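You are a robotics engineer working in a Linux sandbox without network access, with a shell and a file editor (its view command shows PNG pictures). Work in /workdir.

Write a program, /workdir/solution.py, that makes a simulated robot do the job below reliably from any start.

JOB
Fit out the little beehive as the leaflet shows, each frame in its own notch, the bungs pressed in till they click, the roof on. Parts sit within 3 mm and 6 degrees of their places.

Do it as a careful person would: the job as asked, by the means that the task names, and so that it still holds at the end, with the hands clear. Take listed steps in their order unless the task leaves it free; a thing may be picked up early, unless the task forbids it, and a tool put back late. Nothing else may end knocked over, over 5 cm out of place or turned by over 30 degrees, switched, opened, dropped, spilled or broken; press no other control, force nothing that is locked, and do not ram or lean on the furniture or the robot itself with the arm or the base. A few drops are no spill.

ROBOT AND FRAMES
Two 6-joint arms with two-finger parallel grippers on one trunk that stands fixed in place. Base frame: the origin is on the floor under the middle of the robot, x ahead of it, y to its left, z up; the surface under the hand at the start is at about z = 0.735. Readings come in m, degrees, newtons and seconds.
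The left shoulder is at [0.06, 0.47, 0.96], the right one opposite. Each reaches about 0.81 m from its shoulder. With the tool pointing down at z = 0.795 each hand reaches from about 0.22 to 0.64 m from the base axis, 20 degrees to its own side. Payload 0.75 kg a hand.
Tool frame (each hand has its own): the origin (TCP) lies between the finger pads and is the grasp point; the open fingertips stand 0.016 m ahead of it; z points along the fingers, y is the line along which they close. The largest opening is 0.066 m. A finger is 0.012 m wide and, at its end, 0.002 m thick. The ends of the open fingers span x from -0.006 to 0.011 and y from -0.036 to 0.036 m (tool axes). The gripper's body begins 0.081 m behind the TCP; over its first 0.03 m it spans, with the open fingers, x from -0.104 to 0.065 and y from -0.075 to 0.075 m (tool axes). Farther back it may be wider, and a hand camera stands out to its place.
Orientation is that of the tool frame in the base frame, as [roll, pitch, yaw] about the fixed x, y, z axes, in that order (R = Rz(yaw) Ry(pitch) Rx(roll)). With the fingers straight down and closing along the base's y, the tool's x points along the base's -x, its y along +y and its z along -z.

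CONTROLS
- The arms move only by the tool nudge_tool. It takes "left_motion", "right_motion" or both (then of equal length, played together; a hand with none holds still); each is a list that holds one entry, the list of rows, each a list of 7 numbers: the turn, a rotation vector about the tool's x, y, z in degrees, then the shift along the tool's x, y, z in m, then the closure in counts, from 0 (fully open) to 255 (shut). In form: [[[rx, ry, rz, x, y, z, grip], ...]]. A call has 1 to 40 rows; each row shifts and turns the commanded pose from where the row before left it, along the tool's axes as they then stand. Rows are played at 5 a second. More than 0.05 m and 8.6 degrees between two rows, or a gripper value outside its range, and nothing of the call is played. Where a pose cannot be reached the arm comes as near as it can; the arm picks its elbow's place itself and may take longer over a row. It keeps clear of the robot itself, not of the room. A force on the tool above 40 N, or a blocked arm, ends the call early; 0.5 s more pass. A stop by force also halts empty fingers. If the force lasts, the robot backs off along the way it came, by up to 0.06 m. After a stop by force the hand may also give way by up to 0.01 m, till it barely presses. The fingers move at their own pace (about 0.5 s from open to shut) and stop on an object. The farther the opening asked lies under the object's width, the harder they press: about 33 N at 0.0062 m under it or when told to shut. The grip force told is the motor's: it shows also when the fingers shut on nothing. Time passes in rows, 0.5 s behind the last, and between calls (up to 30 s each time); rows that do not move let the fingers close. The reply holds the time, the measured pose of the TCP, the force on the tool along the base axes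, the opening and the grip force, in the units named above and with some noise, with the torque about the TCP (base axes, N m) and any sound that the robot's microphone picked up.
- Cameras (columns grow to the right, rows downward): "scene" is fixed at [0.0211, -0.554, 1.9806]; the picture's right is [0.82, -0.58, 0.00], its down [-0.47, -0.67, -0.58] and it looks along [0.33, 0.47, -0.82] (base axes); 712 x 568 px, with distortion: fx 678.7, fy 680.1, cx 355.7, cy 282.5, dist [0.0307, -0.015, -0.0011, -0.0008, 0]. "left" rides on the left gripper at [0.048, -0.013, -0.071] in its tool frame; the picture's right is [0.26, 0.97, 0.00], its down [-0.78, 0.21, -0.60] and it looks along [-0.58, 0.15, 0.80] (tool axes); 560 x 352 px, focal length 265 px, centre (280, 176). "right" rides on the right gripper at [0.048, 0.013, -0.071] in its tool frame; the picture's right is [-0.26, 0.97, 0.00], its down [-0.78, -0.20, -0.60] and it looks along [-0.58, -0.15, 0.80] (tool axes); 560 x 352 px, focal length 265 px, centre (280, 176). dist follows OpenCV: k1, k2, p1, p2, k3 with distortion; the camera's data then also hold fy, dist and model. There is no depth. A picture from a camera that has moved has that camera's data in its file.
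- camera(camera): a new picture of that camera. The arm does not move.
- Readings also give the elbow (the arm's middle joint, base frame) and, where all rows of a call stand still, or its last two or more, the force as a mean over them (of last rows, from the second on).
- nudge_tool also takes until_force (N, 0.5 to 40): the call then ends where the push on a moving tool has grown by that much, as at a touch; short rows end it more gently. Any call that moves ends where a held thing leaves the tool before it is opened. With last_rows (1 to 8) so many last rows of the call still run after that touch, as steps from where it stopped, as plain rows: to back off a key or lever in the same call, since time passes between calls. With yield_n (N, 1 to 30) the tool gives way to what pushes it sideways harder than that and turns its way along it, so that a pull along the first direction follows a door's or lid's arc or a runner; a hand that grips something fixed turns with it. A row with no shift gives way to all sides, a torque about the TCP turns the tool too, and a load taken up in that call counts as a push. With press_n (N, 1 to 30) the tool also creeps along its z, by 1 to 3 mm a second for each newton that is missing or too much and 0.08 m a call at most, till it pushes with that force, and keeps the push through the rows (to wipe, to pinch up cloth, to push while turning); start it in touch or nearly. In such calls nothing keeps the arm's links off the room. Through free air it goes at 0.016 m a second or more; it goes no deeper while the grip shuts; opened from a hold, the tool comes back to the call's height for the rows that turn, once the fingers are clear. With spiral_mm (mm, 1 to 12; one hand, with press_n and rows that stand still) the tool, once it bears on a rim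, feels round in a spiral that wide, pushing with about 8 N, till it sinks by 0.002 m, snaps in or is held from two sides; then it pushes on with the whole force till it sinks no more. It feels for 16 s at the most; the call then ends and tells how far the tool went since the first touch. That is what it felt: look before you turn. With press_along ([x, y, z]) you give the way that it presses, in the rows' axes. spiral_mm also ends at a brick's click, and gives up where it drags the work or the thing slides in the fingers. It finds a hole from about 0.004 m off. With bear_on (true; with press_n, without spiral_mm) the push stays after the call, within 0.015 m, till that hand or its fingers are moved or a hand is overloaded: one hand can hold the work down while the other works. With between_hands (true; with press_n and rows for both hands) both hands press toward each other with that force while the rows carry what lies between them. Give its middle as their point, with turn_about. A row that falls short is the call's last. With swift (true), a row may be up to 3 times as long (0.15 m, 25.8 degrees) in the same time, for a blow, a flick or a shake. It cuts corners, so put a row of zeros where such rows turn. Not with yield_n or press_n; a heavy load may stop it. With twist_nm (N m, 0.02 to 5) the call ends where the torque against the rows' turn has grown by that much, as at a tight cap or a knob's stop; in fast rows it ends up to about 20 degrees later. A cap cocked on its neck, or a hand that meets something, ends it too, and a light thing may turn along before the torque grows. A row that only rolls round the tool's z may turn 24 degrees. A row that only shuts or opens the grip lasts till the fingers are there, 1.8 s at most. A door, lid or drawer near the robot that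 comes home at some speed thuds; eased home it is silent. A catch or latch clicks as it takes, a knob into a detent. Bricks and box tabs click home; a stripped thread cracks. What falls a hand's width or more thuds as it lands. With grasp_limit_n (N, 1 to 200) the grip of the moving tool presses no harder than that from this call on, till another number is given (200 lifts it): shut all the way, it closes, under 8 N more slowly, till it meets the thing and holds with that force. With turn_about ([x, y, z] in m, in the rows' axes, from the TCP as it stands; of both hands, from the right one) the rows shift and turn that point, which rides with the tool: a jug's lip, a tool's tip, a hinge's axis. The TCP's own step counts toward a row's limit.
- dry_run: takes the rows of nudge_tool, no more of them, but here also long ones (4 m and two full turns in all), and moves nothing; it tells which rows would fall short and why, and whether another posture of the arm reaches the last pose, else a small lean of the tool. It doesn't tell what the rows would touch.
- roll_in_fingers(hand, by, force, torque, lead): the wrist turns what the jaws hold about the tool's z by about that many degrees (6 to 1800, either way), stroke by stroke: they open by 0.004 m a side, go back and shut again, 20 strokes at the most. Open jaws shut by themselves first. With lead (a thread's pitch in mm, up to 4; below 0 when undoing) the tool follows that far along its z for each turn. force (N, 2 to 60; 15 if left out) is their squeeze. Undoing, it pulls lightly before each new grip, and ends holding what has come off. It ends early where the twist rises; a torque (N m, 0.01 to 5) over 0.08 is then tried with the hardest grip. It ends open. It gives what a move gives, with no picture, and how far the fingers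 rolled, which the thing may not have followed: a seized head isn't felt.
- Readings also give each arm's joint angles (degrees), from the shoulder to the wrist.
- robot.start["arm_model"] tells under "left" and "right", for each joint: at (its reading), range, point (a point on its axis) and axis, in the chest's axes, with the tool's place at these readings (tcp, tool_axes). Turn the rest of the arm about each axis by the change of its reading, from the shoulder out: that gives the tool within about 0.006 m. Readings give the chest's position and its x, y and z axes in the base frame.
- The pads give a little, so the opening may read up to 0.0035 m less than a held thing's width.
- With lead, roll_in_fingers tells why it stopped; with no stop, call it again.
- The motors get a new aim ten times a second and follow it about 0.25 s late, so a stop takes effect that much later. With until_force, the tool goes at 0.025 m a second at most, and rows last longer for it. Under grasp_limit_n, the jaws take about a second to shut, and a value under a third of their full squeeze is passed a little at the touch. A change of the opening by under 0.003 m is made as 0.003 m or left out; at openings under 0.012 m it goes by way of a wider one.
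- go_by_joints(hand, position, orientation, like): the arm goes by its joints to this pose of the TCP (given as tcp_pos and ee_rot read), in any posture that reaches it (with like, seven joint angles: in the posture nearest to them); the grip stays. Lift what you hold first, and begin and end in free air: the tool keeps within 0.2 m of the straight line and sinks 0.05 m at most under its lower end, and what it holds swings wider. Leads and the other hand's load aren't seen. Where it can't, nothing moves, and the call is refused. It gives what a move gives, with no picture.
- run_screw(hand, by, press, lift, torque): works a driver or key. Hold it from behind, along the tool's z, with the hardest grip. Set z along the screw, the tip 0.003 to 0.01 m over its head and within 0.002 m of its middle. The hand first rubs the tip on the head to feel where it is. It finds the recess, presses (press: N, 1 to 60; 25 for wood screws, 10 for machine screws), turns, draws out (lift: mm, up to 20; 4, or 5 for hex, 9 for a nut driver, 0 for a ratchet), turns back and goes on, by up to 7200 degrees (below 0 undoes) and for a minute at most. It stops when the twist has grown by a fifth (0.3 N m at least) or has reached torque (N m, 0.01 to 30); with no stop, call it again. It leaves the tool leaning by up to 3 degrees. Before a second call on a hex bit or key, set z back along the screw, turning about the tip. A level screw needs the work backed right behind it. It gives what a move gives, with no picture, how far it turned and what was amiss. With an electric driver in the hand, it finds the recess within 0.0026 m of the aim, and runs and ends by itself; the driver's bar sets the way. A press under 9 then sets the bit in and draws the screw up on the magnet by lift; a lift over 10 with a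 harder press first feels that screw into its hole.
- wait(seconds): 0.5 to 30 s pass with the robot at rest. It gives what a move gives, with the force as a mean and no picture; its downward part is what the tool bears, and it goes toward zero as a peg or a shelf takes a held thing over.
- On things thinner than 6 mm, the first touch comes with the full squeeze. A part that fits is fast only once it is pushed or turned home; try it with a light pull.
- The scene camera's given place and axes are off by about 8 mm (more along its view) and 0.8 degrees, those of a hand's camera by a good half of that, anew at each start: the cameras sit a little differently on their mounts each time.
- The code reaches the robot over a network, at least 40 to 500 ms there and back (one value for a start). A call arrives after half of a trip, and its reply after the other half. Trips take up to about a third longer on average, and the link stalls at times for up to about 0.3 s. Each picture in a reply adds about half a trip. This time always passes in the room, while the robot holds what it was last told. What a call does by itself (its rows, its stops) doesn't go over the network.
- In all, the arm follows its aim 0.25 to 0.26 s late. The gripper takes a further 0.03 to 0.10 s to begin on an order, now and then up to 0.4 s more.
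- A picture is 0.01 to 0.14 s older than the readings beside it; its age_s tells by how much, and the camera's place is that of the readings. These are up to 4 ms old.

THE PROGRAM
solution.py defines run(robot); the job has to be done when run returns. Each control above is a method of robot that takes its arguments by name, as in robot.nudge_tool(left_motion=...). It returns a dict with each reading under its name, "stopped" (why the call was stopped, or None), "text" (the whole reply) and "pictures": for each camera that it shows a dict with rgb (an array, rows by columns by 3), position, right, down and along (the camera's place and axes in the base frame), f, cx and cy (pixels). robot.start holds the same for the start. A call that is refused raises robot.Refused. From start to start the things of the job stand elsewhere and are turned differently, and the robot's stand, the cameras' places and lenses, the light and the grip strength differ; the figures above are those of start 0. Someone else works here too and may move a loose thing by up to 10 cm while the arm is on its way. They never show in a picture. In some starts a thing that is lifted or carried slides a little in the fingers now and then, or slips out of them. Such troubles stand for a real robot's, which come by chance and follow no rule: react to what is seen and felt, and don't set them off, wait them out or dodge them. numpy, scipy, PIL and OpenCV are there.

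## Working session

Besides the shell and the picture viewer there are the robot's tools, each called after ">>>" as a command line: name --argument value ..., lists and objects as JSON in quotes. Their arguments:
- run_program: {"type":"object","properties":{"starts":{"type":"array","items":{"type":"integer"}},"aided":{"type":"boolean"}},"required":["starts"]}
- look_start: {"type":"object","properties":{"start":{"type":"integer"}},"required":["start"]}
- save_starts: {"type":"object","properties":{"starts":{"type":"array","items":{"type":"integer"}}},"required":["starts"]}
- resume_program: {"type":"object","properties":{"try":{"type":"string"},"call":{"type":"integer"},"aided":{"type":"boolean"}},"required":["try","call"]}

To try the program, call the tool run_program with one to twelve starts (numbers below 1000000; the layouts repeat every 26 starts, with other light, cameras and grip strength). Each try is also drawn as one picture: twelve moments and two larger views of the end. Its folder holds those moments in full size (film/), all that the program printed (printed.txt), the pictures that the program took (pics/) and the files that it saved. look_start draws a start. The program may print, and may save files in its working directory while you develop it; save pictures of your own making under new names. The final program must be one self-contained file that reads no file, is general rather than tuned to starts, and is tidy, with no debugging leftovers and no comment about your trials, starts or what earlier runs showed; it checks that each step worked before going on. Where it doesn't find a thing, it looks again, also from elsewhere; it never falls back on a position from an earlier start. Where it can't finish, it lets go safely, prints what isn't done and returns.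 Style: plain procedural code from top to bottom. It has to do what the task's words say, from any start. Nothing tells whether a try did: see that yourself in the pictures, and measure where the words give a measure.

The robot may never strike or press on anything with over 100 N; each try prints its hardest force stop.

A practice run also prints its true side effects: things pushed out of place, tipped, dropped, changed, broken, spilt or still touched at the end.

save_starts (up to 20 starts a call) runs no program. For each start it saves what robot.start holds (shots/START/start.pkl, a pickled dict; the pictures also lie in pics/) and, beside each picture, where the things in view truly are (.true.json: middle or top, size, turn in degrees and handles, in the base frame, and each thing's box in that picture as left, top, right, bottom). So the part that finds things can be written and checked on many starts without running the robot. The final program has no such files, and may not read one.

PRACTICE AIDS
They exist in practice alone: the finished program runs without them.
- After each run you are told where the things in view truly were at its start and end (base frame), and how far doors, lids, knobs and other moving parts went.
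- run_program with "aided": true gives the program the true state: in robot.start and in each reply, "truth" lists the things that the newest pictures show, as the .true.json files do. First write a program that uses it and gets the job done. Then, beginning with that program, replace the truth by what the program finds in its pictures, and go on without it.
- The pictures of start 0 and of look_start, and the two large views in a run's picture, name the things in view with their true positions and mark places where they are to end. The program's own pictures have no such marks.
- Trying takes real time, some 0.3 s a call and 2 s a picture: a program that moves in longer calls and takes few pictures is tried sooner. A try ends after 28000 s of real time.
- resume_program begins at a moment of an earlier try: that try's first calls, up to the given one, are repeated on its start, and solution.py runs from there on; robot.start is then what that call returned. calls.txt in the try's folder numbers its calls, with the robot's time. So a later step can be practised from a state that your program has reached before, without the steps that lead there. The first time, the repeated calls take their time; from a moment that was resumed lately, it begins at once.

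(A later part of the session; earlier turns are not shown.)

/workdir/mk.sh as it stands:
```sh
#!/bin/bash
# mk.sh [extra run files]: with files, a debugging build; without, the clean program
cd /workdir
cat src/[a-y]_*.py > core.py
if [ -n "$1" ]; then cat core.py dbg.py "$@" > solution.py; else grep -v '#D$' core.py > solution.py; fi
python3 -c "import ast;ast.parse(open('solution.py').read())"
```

>>> run_program --starts '[160,161,162,163,164,165,166,167,168,169,170,171]' --aided false

```text
start 160: the program ran to its end; ended at 1945 s after 983 calls; force stops 0; side effects: none; picture: runs/056_start160/film.png
truly, at the start (base frame, m): mating hive box middle [0.526, 0.015, 0.802], turned -90.0 degrees; honey frame middle [0.633, 0.358, 0.785], turned -90.0 degrees; foundation frame middle [0.633, 0.202, 0.785], turned -90.0 degrees; brood frame middle [0.633, 0.41, 0.785], turned -90.0 degrees; foundation frame middle [0.633, 0.254, 0.785], turned -90.0 degrees; honey frame middle [0.633, 0.306, 0.785], turned -90.0 degrees; queen excluder middle [0.455, -0.17, 0.787], turned -90.0 degrees; frame feeder middle [0.455, -0.235, 0.786], turned -90.0 degrees; landing board middle [0.254, -0.394, 0.745], turned 72.0 degrees; entrance block middle [0.493, -0.389, 0.766], turned 33.0 degrees; crown board middle [0.459, 0.414, 0.756], turned -101.0 degrees; hive roof middle [0.623, -0.282, 0.773], turned -90.0 degrees; feed hole bung middle [0.483, -0.335, 0.755], turned -135.0 degrees; feed hole bung middle [0.425, -0.3, 0.755], turned -90.0 degrees
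truly, at the end (base frame, m): mating hive box middle [0.527, 0.015, 0.802], turned -90.0 degrees; landing board middle [0.451, 0.014, 0.766], turned -89.0 degrees; entrance block middle [0.483, 0.015, 0.788], turned -91.0 degrees; hive roof middle [0.557, 0.015, 0.884], turned -89.0 degrees
Trying again: the right arm was stopped on its way.
The entrance block slipped out of the fingers.
Trying again: the entrance block was not found.
The hive is fitted out.

start 161: the program ran to its end; ended at 1725 s after 962 calls; force stops 0; side effects: none; picture: runs/056_start161/film.png
truly, at the start (base frame, m): mating hive box middle [0.526, 0.015, 0.802], turned -90.0 degrees; honey frame middle [0.633, 0.358, 0.785], turned -90.0 degrees; foundation frame middle [0.633, 0.202, 0.785], turned -90.0 degrees; brood frame middle [0.633, 0.41, 0.785], turned -90.0 degrees; foundation frame middle [0.633, 0.254, 0.785], turned -90.0 degrees; honey frame middle [0.633, 0.306, 0.785], turned -90.0 degrees; queen excluder middle [0.455, -0.17, 0.787], turned -90.0 degrees; frame feeder middle [0.459, -0.245, 0.786], turned 85.0 degrees; landing board middle [0.31, -0.374, 0.745], turned 106.0 degrees; entrance block middle [0.47, -0.43, 0.763], turned 121.0 degrees; crown board middle [0.435, 0.357, 0.759], turned 97.0 degrees; hive roof middle [0.617, -0.35, 0.773], turned 90.0 degrees; feed hole bung middle [0.485, -0.3, 0.755], turned -90.0 degrees; feed hole bung middle [0.423, -0.333, 0.755], turned -172.0 degrees; hive parts board middle [0.545, 0.015, 0.745], turned -90.0 degrees
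truly, at the end (base frame, m): mating hive box middle [0.527, 0.014, 0.802], turned -90.0 degrees; landing board middle [0.451, 0.013, 0.766], turned -89.0 degrees; entrance block middle [0.483, 0.014, 0.788], turned -90.0 degrees; hive roof middle [0.555, 0.014, 0.884], turned 91.0 degrees
The hive is fitted out.

start 162: the program ran to its end; ended at 1856 s after 983 calls; force stops 0; side effects: none; picture: runs/056_start162/film.png
truly, at the start (base frame, m): mating hive box middle [0.526, 0.015, 0.802], turned -90.0 degrees; honey frame middle [0.633, 0.358, 0.785], turned -90.0 degrees; foundation frame middle [0.633, 0.202, 0.785], turned -90.0 degrees; brood frame middle [0.633, 0.41, 0.785], turned -90.0 degrees; foundation frame middle [0.633, 0.254, 0.785], turned -90.0 degrees; honey frame middle [0.633, 0.306, 0.785], turned -90.0 degrees; queen excluder middle [0.455, -0.17, 0.787], turned -90.0 degrees; frame feeder middle [0.316, -0.417, 0.777], turned -28.0 degrees; landing board middle [0.457, -0.417, 0.754], turned -85.0 degrees; entrance block middle [0.35, -0.158, 0.745], turned 160.0 degrees; crown board middle [0.414, 0.335, 0.756], turned -26.0 degrees; hive roof middle [0.666, -0.373, 0.772], turned -88.0 degrees; feed hole bung middle [0.461, -0.209, 0.755], turned -62.0 degrees; feed hole bung middle [0.452, -0.306, 0.755], turned 127.0 degrees; hive parts board middle [0.545, 0.015, 0.745], turned -90.0 degrees
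truly, at the end (base frame, m): mating hive box middle [0.526, 0.015, 0.802], turned -90.0 degrees; landing board middle [0.45, 0.015, 0.766], turned -90.0 degrees; entrance block middle [0.483, 0.016, 0.788], turned -90.0 degrees; hive roof middle [0.555, 0.014, 0.884], turned -91.0 degrees
The hive is fitted out.

start 163: the program ran to its end; ended at 1978 s after 956 calls; force stops 0; side effects: none; picture: runs/056_start163/film.png
truly, at the start (base frame, m): mating hive box middle [0.526, -0.035, 0.802], turned -90.0 degrees; honey frame middle [0.633, 0.308, 0.785], turned -90.0 degrees; foundation frame middle [0.633, 0.152, 0.785], turned -90.0 degrees; brood frame middle [0.633, 0.36, 0.785], turned -90.0 degrees; foundation frame middle [0.633, 0.204, 0.785], turned -90.0 degrees; honey frame middle [0.633, 0.256, 0.785], turned -90.0 degrees; queen excluder middle [0.455, -0.22, 0.787], turned -90.0 degrees; frame feeder middle [0.455, -0.285, 0.786], turned -90.0 degrees; landing board middle [0.43, -0.49, 0.752], turned 99.0 degrees; entrance block middle [0.294, -0.192, 0.757], turned -15.0 degrees; crown board middle [0.425, 0.26, 0.756], turned -172.0 degrees; hive roof middle [0.708, -0.374, 0.773], turned -170.0 degrees; feed hole bung middle [0.485, -0.35, 0.755], turned -90.0 degrees; feed hole bung middle [0.425, -0.35, 0.755], turned -90.0 degrees
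truly, at the end (base frame, m): mating hive box middle [0.526, -0.034, 0.802], turned -90.0 degrees; landing board middle [0.45, -0.033, 0.766], turned -90.0 degrees; entrance block middle [0.483, -0.033, 0.788], turned 90.0 degrees; hive roof middle [0.555, -0.033, 0.884], turned -90.0 degrees
The hive is fitted out.

start 164: the program ran to its end; ended at 1596 s after 891 calls; force stops 0; side effects: none; picture: runs/056_start164/film.png
truly, at the start (base frame, m): mating hive box middle [0.526, 0.015, 0.802], turned -90.0 degrees; honey frame middle [0.633, 0.358, 0.785], turned -90.0 degrees; foundation frame middle [0.633, 0.202, 0.785], turned -90.0 degrees; brood frame middle [0.633, 0.41, 0.785], turned -90.0 degrees; foundation frame middle [0.633, 0.254, 0.785], turned -90.0 degrees; honey frame middle [0.633, 0.306, 0.785], turned -90.0 degrees; queen excluder middle [0.455, -0.17, 0.787], turned -90.0 degrees; frame feeder middle [0.455, -0.235, 0.786], turned -90.0 degrees; landing board middle [0.351, -0.377, 0.75], turned -51.0 degrees; entrance block middle [0.475, -0.464, 0.741], turned 1.0 degrees; crown board middle [0.418, 0.309, 0.759], turned 108.0 degrees; hive roof middle [0.623, -0.282, 0.773], turned -90.0 degrees; feed hole bung middle [0.485, -0.3, 0.755], turned -90.0 degrees; feed hole bung middle [0.442, -0.345, 0.755], turned -84.0 degrees; hive parts board middle [0.545, 0.015, 0.745], turned -90.0 degrees
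truly, at the end (base frame, m): mating hive box middle [0.526, 0.015, 0.802], turned -90.0 degrees; landing board middle [0.45, 0.015, 0.766], turned -90.0 degrees; entrance block middle [0.482, 0.016, 0.788], turned 90.0 degrees; hive roof middle [0.555, 0.016, 0.884], turned -90.0 degrees
The hive is fitted out.

start 165: the program ran to its end; ended at 1610 s after 896 calls; force stops 0; side effects: none; picture: runs/056_start165/film.png
truly, at the start (base frame, m): mating hive box middle [0.517, 0.006, 0.802], turned -90.0 degrees; honey frame middle [0.626, 0.348, 0.785], turned -90.0 degrees; foundation frame middle [0.625, 0.192, 0.785], turned -90.0 degrees; brood frame middle [0.627, 0.4, 0.785], turned -90.0 degrees; foundation frame middle [0.626, 0.244, 0.785], turned -90.0 degrees; honey frame middle [0.626, 0.296, 0.785], turned -90.0 degrees; queen excluder middle [0.445, -0.179, 0.787], turned -90.0 degrees; frame feeder middle [0.445, -0.244, 0.786], turned -90.0 degrees; landing board middle [0.37, -0.425, 0.754], turned 155.0 degrees; entrance block middle [0.479, -0.379, 0.766], turned -90.0 degrees; crown board middle [0.398, 0.269, 0.756], turned -5.0 degrees; hive roof middle [0.612, -0.292, 0.773], turned -90.0 degrees; feed hole bung middle [0.474, -0.309, 0.755], turned -90.0 degrees; feed hole bung middle [0.414, -0.309, 0.755], turned -90.0 degrees; hive parts board middle [0.536, 0.005, 0.745], turned -90.0 degrees
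truly, at the end (base frame, m): mating hive box middle [0.516, 0.007, 0.802], turned -91.0 degrees; landing board middle [0.44, 0.007, 0.766], turned -91.0 degrees; entrance block middle [0.472, 0.007, 0.788], turned 89.0 degrees; hive roof middle [0.546, 0.006, 0.884], turned -91.0 degrees
The hive is fitted out.

start 166: the program ran to its end; ended at 1578 s after 917 calls; force stops 0; side effects: none; picture: runs/056_start166/film.png
truly, at the start (base frame, m): mating hive box middle [0.526, 0.015, 0.802], turned -90.0 degrees; honey frame middle [0.633, 0.358, 0.785], turned -90.0 degrees; foundation frame middle [0.633, 0.202, 0.785], turned -90.0 degrees; brood frame middle [0.633, 0.41, 0.785], turned -90.0 degrees; foundation frame middle [0.633, 0.254, 0.785], turned -90.0 degrees; honey frame middle [0.633, 0.306, 0.785], turned -90.0 degrees; queen excluder middle [0.455, -0.17, 0.787], turned -90.0 degrees; frame feeder middle [0.229, -0.349, 0.777], turned -129.0 degrees; landing board middle [0.419, -0.314, 0.754], turned 81.0 degrees; entrance block middle [0.502, -0.413, 0.766], turned -108.0 degrees; crown board middle [0.416, 0.273, 0.756], turned 18.0 degrees; hive roof middle [0.623, -0.282, 0.773], turned -90.0 degrees; feed hole bung middle [0.503, -0.216, 0.755], turned -41.0 degrees; feed hole bung middle [0.387, -0.413, 0.755], turned -141.0 degrees
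truly, at the end (base frame, m): mating hive box middle [0.526, 0.015, 0.802], turned -90.0 degrees; landing board middle [0.449, 0.014, 0.766], turned -89.0 degrees; entrance block middle [0.482, 0.015, 0.788], turned -89.0 degrees; hive roof middle [0.555, 0.015, 0.884], turned -90.0 degrees
The hive is fitted out.

start 167: the program ran to its end; ended at 1740 s after 961 calls; force stops 0; side effects: none; picture: runs/056_start167/film.png
truly, at the start (base frame, m): mating hive box middle [0.526, 0.015, 0.802], turned -90.0 degrees; honey frame middle [0.633, 0.358, 0.785], turned -90.0 degrees; foundation frame middle [0.633, 0.202, 0.785], turned -90.0 degrees; brood frame middle [0.633, 0.41, 0.785], turned -90.0 degrees; foundation frame middle [0.633, 0.254, 0.785], turned -90.0 degrees; honey frame middle [0.633, 0.306, 0.785], turned -90.0 degrees; queen excluder middle [0.455, -0.17, 0.787], turned -90.0 degrees; frame feeder middle [0.433, -0.219, 0.786], turned -86.0 degrees; landing board middle [0.433, -0.43, 0.753], turned -101.0 degrees; entrance block middle [0.418, -0.143, 0.766], turned -10.0 degrees; crown board middle [0.414, 0.308, 0.759], turned 63.0 degrees; hive roof middle [0.623, -0.282, 0.773], turned -90.0 degrees; feed hole bung middle [0.498, -0.314, 0.755], turned -55.0 degrees; feed hole bung middle [0.295, -0.408, 0.746], turned 128.0 degrees; hive parts board middle [0.545, 0.015, 0.745], turned -90.0 degrees
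truly, at the end (base frame, m): mating hive box middle [0.525, 0.019, 0.802], turned -88.0 degrees; landing board middle [0.449, 0.018, 0.766], turned -88.0 degrees; entrance block middle [0.482, 0.019, 0.788], turned 91.0 degrees; hive roof middle [0.555, 0.02, 0.884], turned -88.0 degrees
Trying again: the crown board is not seen where it was.
The hive is fitted out.

start 168: the program ran to its end; ended at 1794 s after 923 calls; force stops 0; side effects: none; picture: runs/056_start168/film.png
truly, at the start (base frame, m): mating hive box middle [0.526, 0.015, 0.802], turned -90.0 degrees; honey frame middle [0.633, 0.358, 0.785], turned -90.0 degrees; foundation frame middle [0.633, 0.202, 0.785], turned -90.0 degrees; brood frame middle [0.633, 0.41, 0.785], turned -90.0 degrees; foundation frame middle [0.633, 0.254, 0.785], turned -90.0 degrees; honey frame middle [0.633, 0.306, 0.785], turned -90.0 degrees; queen excluder middle [0.455, -0.17, 0.787], turned -90.0 degrees; frame feeder middle [0.455, -0.235, 0.786], turned -90.0 degrees; landing board middle [0.32, -0.396, 0.745], turned -36.0 degrees; entrance block middle [0.478, -0.426, 0.763], turned 90.0 degrees; crown board middle [0.399, 0.372, 0.756], turned -38.0 degrees; hive roof middle [0.62, -0.363, 0.773], turned 85.0 degrees; feed hole bung middle [0.485, -0.3, 0.755], turned -90.0 degrees; feed hole bung middle [0.425, -0.3, 0.755], turned -90.0 degrees; hive parts board middle [0.545, 0.015, 0.745], turned -90.0 degrees
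truly, at the end (base frame, m): mating hive box middle [0.525, 0.015, 0.802], turned -90.0 degrees; landing board middle [0.449, 0.017, 0.766], turned -90.0 degrees; entrance block middle [0.481, 0.016, 0.788], turned -90.0 degrees; hive roof middle [0.554, 0.016, 0.884], turned 89.0 degrees
Trying again: the right arm was stopped on its way.
The roof slipped out of the fingers.
The hive is fitted out.

start 169: the program ran to its end; ended at 1866 s after 980 calls; force stops 0; side effects: none; picture: runs/056_start169/film.png
truly, at the start (base frame, m): mating hive box middle [0.513, -0.062, 0.802], turned -91.0 degrees; honey frame middle [0.625, 0.28, 0.785], turned -91.0 degrees; foundation frame middle [0.623, 0.124, 0.785], turned -91.0 degrees; brood frame middle [0.626, 0.332, 0.785], turned -91.0 degrees; foundation frame middle [0.624, 0.176, 0.785], turned -91.0 degrees; honey frame middle [0.624, 0.228, 0.785], turned -91.0 degrees; queen excluder middle [0.44, -0.246, 0.787], turned -91.0 degrees; frame feeder middle [0.439, -0.311, 0.786], turned -91.0 degrees; landing board middle [0.398, -0.509, 0.753], turned 43.0 degrees; entrance block middle [0.376, -0.204, 0.766], turned 172.0 degrees; crown board middle [0.435, 0.231, 0.759], turned 97.0 degrees; hive roof middle [0.606, -0.36, 0.773], turned -91.0 degrees; feed hole bung middle [0.46, -0.401, 0.755], turned 44.0 degrees; feed hole bung middle [0.408, -0.402, 0.755], turned -66.0 degrees; hive parts board middle [0.532, -0.062, 0.745], turned -91.0 degrees
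truly, at the end (base frame, m): mating hive box middle [0.514, -0.062, 0.802], turned -90.0 degrees; landing board middle [0.438, -0.061, 0.766], turned -90.0 degrees; entrance block middle [0.471, -0.061, 0.788], turned -90.0 degrees; hive roof middle [0.543, -0.062, 0.884], turned -90.0 degrees
The hive is fitted out.

start 170: the program ran to its end; ended at 1879 s after 951 calls; force stops 0; side effects: none; picture: runs/056_start170/film.png
truly, at the start (base frame, m): mating hive box middle [0.526, 0.065, 0.802], turned -90.0 degrees; honey frame middle [0.633, 0.408, 0.785], turned -90.0 degrees; foundation frame middle [0.633, 0.252, 0.785], turned -90.0 degrees; brood frame middle [0.633, 0.46, 0.785], turned -90.0 degrees; foundation frame middle [0.633, 0.304, 0.785], turned -90.0 degrees; honey frame middle [0.633, 0.356, 0.785], turned -90.0 degrees; queen excluder middle [0.455, -0.12, 0.787], turned -90.0 degrees; frame feeder middle [0.455, -0.185, 0.786], turned -90.0 degrees; landing board middle [0.428, -0.247, 0.754], turned -13.0 degrees; entrance block middle [0.299, -0.027, 0.757], turned -168.0 degrees; crown board middle [0.432, 0.402, 0.759], turned 59.0 degrees; hive roof middle [0.623, -0.232, 0.773], turned -90.0 degrees; feed hole bung middle [0.476, -0.385, 0.747], turned 104.0 degrees; feed hole bung middle [0.32, -0.347, 0.746], turned 45.0 degrees; hive parts board middle [0.545, 0.065, 0.745], turned -90.0 degrees
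truly, at the end (base frame, m): mating hive box middle [0.526, 0.066, 0.802], turned -89.0 degrees; landing board middle [0.45, 0.066, 0.766], turned -89.0 degrees; entrance block middle [0.482, 0.066, 0.788], turned -90.0 degrees; hive roof middle [0.555, 0.067, 0.884], turned -89.0 degrees
Trying again: the left arm was stopped on its way.
The frame 1 slipped out of the fingers.
Trying again: the left arm was stopped while lifting.
The frame 1 slipped out of the fingers.
The hive is fitted out.

start 171: the program ran to its end; ended at 1790 s after 935 calls; force stops 0; side effects: none; picture: runs/056_start171/film.png
truly, at the start (base frame, m): mating hive box middle [0.518, 0.027, 0.802], turned -91.0 degrees; honey frame middle [0.629, 0.368, 0.785], turned -91.0 degrees; foundation frame middle [0.627, 0.212, 0.785], turned -91.0 degrees; brood frame middle [0.63, 0.42, 0.785], turned -91.0 degrees; foundation frame middle [0.628, 0.264, 0.785], turned -91.0 degrees; honey frame middle [0.628, 0.316, 0.785], turned -91.0 degrees; queen excluder middle [0.445, -0.158, 0.787], turned -91.0 degrees; frame feeder middle [0.444, -0.223, 0.786], turned -91.0 degrees; landing board middle [0.392, -0.42, 0.753], turned -66.0 degrees; entrance block middle [0.478, -0.358, 0.766], turned -91.0 degrees; crown board middle [0.474, 0.316, 0.759], turned 89.0 degrees; hive roof middle [0.6, -0.389, 0.773], turned -92.0 degrees; feed hole bung middle [0.474, -0.288, 0.755], turned -91.0 degrees; feed hole bung middle [0.407, -0.329, 0.755], turned 62.0 degrees; hive parts board middle [0.537, 0.026, 0.745], turned -91.0 degrees
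truly, at the end (base frame, m): mating hive box middle [0.518, 0.026, 0.802], turned -90.0 degrees; landing board middle [0.443, 0.026, 0.766], turned -91.0 degrees; entrance block middle [0.474, 0.027, 0.788], turned 89.0 degrees; hive roof middle [0.549, 0.027, 0.884], turned -90.0 degrees
The hive is fitted out.
```

```bash
cd /workdir && cp -r src v/src_bak13 && ./mk.sh && cp solution.py v/solution_056clean.py; python ev.py 056
```

```text
== runs/056_start160 [982 1936s] CH
  attempts entranc:1 landing:0 frame5:0 frame4:0 frame3:0 frame2:0 frame1:0 queenex:0 feeder:0 crownbo:0 firstbu:0 firstbu:0 secondb:0 roof:0 | presses 10
   [74 280s] STOP stopped in row 32 (right hand): the held thing left the tool; the commanded pose is now the measured one []
   [74 280s] TROUBLE the right arm was stopped on its way
   [79 294s] spot entrance block 2  NOT FOUND
   [87 332s] spot entrance block 4 ODD NOT FOUND
   [101 402s] spot entrance block 8 ODD NOT FOUND
   [121 492s] spot entrance block 16  NOT FOUND
   [121 492s] TROUBLE the entrance block was not found
   [128 539s] spot entrance block 2  NOT FOUND
   [541 1215s] HIVE MOVED [0.8 0.3 0.  0.  0.  0.5]
  own  entranc 0.8/1 landing 1.2/1 frame5 1.3/1 frame4 0.7/1 frame3 1.4/1 frame2 1.7/1 frame1 0.7/1 queenex 0.8/1 feeder 2.8/1 crownbo 1.1/0 roof 1.3/0
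== runs/056_start161 [961 1716s] CH
  attempts entranc:0 landing:0 frame5:0 frame4:0 frame3:0 frame2:0 frame1:0 frame1:0 queenex:0 feeder:0 crownbo:0 firstbu:0 firstbu:0 secondb:0 roof:0 | presses 10
   [519 1010s] HIVE MOVED [ 0.5 -0.2  0.   0.   0.   0.5]
   [749 1403s] HIVE MOVED [0.7 0.1 0.  0.  0.  0.3]
  own  entranc 0.1/1 landing 0.8/0 frame5 1.0/0 frame4 0.9/0 frame3 1.1/0 frame2 0.5/1 frame1 2.3/3 queenex 0.8/0 feeder 0.9/0 crownbo 1.4/0 roof 1.0/1
== runs/056_start162 [982 1847s] CH
  attempts entranc:2 landing:0 frame5:0 frame4:0 frame3:0 frame2:0 frame1:0 queenex:1 feeder:0 crownbo:0 firstbu:0 firstbu:0 secondb:0 roof:0 roof:1 | presses 10
   [623 1189s] HIVE MOVED [0.8 0.5 0.  0.  0.  0.2]
   [659 1274s] GONE second bung score 0.00 n 52 strain 0.0 at [ 471.7 -226.6  744.4    0.3   -2.    -0.4]
   [816 1570s] HIVE MOVED [0.9 0.1 0.  0.  0.  0.3]
   [982 1847s] HIVE MOVED [-0.6 -0.3  0.   0.   0.  -0.5]
  own  entranc 0.5/1 landing 1.0/1 frame5 1.1/1 frame4 2.5/2 frame3 0.8/1 frame2 2.5/0 frame1 2.8/3 queenex 0.7/0 feeder 1.0/0 crownbo 0.9/0 roof 2.1/1
== runs/056_start163 [955 1968s] CH
  attempts entranc:0 landing:0 frame5:0 frame5:0 frame4:0 frame4:0 frame3:0 frame2:0 frame1:0 queenex:0 feeder:0 crownbo:0 crownbo:0 firstbu:0 secondb:0 roof:0 | presses 9
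   [518 1128s] HIVE MOVED [0.  1.4 0.  0.  0.  0.1]
  own  entranc 1.3/1 landing 1.4/0 frame5 0.6/1 frame4 1.8/1 frame3 2.5/1 frame2 0.7/1 frame1 3.2/1 queenex 0.7/1 feeder 0.7/0 crownbo 0.9/0 roof 1.2/0
== runs/056_start164 [890 1587s] CH
  attempts entranc:0 landing:0 frame5:0 frame4:0 frame3:0 frame2:0 frame1:0 queenex:0 feeder:0 crownbo:0 firstbu:0 firstbu:0 secondb:0 roof:0 | presses 9
  own  entranc 0.4/0 landing 0.7/1 frame5 0.3/1 frame4 1.2/1 frame3 0.9/1 frame2 0.9/0 frame1 0.7/0 queenex 0.8/1 feeder 0.3/1 crownbo 1.9/1 roof 1.5/0
== runs/056_start165 [895 1601s] CH
  attempts entranc:2 landing:0 frame5:0 frame4:0 frame3:0 frame2:0 frame1:0 queenex:0 feeder:0 crownbo:0 firstbu:0 secondb:0 roof:0 | presses 10
   [477 910s] HIVE MOVED [-0.8  0.5  0.   0.   0.  -0.3]
  own  entranc 0.7/0 landing 0.8/0 frame5 0.8/1 frame4 0.9/1 frame3 0.9/0 frame2 0.8/0 frame1 1.2/1 queenex 0.7/0 feeder 0.5/0 crownbo 0.9/0 roof 1.4/0
== runs/056_start166 [916 1569s] CH
  attempts entranc:0 landing:0 frame5:0 frame4:0 frame3:0 frame2:0 frame1:0 queenex:0 feeder:0 crownbo:0 firstbu:0 secondb:0 secondb:0 roof:0 | presses 10
   [454 836s] HIVE MOVED [-0.1  1.   0.   0.   0.   0.4]
  own  entranc 0.2/0 landing 1.4/1 frame5 0.7/1 frame4 1.0/1 frame3 1.9/1 frame2 3.1/1 frame1 1.7/0 queenex 0.7/0 feeder 1.5/1 crownbo 1.5/0 roof 1.7/0
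== runs/056_start167 [960 1731s] CH
  attempts entranc:0 entranc:0 landing:0 frame5:0 frame4:0 frame3:0 frame2:0 frame1:0 queenex:0 feeder:0 crownbo:0 firstbu:0 firstbu:0 secondb:0 roof:0 | presses 9
   [649 1170s] HIVE MOVED [-0.   1.2  0.   0.   0.  -0. ]
   [804 1427s] TROUBLE the crown board is not seen where it was
   [831 1526s] HIVE MOVED [-0.1  2.9  0.   0.   0.   1.6]
   [862 1580s] HIVE MOVED [1.8 1.  0.  0.  0.  0.2]
   [960 1731s] HIVE MOVED [-1.3  0.3  0.   0.   0.   0. ]
  own  entranc 0.7/1 landing 1.7/1 frame5 0.9/1 frame4 0.4/1 frame3 1.7/0 frame2 0.7/0 frame1 2.5/3 queenex 0.7/0 feeder 0.9/1 crownbo 1.7/0 roof 1.6/0
== runs/056_start168 [922 1784s] CH
  attempts entranc:1 landing:0 frame5:0 frame4:0 frame3:0 frame2:0 frame1:0 queenex:0 feeder:0 crownbo:0 firstbu:0 firstbu:0 secondb:0 roof:0 | presses 10
   [464 960s] HIVE MOVED [-0.9  1.2  0.   0.   0.  -0.3]
   [865 1681s] STOP stopped in row 8 (right hand): the held thing left the tool; the commanded pose is now the measured one []
   [865 1681s] TROUBLE the right arm was stopped on its way
  own  entranc 0.5/1 landing 0.9/0 frame5 1.5/1 frame4 0.6/1 frame3 0.7/0 frame2 1.1/1 frame1 2.8/4 queenex 0.6/0 feeder 0.7/0 crownbo 1.1/0 roof 1.5/0
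== runs/056_start169 [978 1856s] CH
  attempts entranc:0 landing:0 frame5:0 frame5:0 frame4:0 frame4:0 frame3:1 frame2:0 frame1:0 queenex:1 feeder:0 crownbo:0 crownbo:0 firstbu:0 secondb:0 roof:0 | presses 9
   [459 991s] HIVE MOVED [ 0.8 -0.3  0.   0.   0.   0.3]
  own  entranc 1.3/1 landing 0.9/0 frame5 1.0/1 frame4 0.9/1 frame3 0.7/1 frame2 1.6/1 frame1 2.2/1 queenex 0.8/0 feeder 0.8/0 crownbo 1.6/0 roof 1.5/0
== runs/056_start170 [949 1869s] CH
  attempts entranc:0 landing:1 frame5:0 frame4:0 frame3:0 frame2:0 frame1:0 queenex:0 feeder:0 crownbo:0 firstbu:0 firstbu:0 secondb:0 roof:0 | presses 10
   [424 934s] STOP stopped in row 7 (left hand): the held thing left the tool; the commanded pose is now the measured one []
   [424 934s] TROUBLE the left arm was stopped on its way
   [440 974s] STOP stopped in row 5 (left hand): the held thing left the tool; the commanded pose is now the measured one []
   [440 974s] TROUBLE the left arm was stopped while lifting
   [574 1191s] HIVE MOVED [1.  1.6 0.  0.  0.  0.1]
   [639 1283s] HIVE MOVED [-0.5  0.3  0.   0.   0.   0.5]
  own  entranc 0.9/1 landing 0.8/1 frame5 0.4/0 frame4 0.7/1 frame3 1.6/0 frame2 1.2/1 frame1 0.7/0 queenex 1.2/1 feeder 2.1/0 crownbo 1.0/0 roof 0.9/1
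== runs/056_start171 [933 1780s] CH
  attempts entranc:0 landing:0 frame5:0 frame4:0 frame3:1 frame2:0 frame1:0 queenex:0 feeder:0 crownbo:0 firstbu:0 secondb:0 secondb:0 roof:0 | presses 10
   [59 219s] spot landing board 9  NOT FOUND
  own  entranc 0.6/1 landing 1.1/1 frame5 0.9/1 frame4 1.9/1 frame3 1.4/0 frame2 0.5/0 frame1 1.2/1 queenex 2.8/0 feeder 1.8/0 crownbo 1.0/0 roof 2.5/1
```

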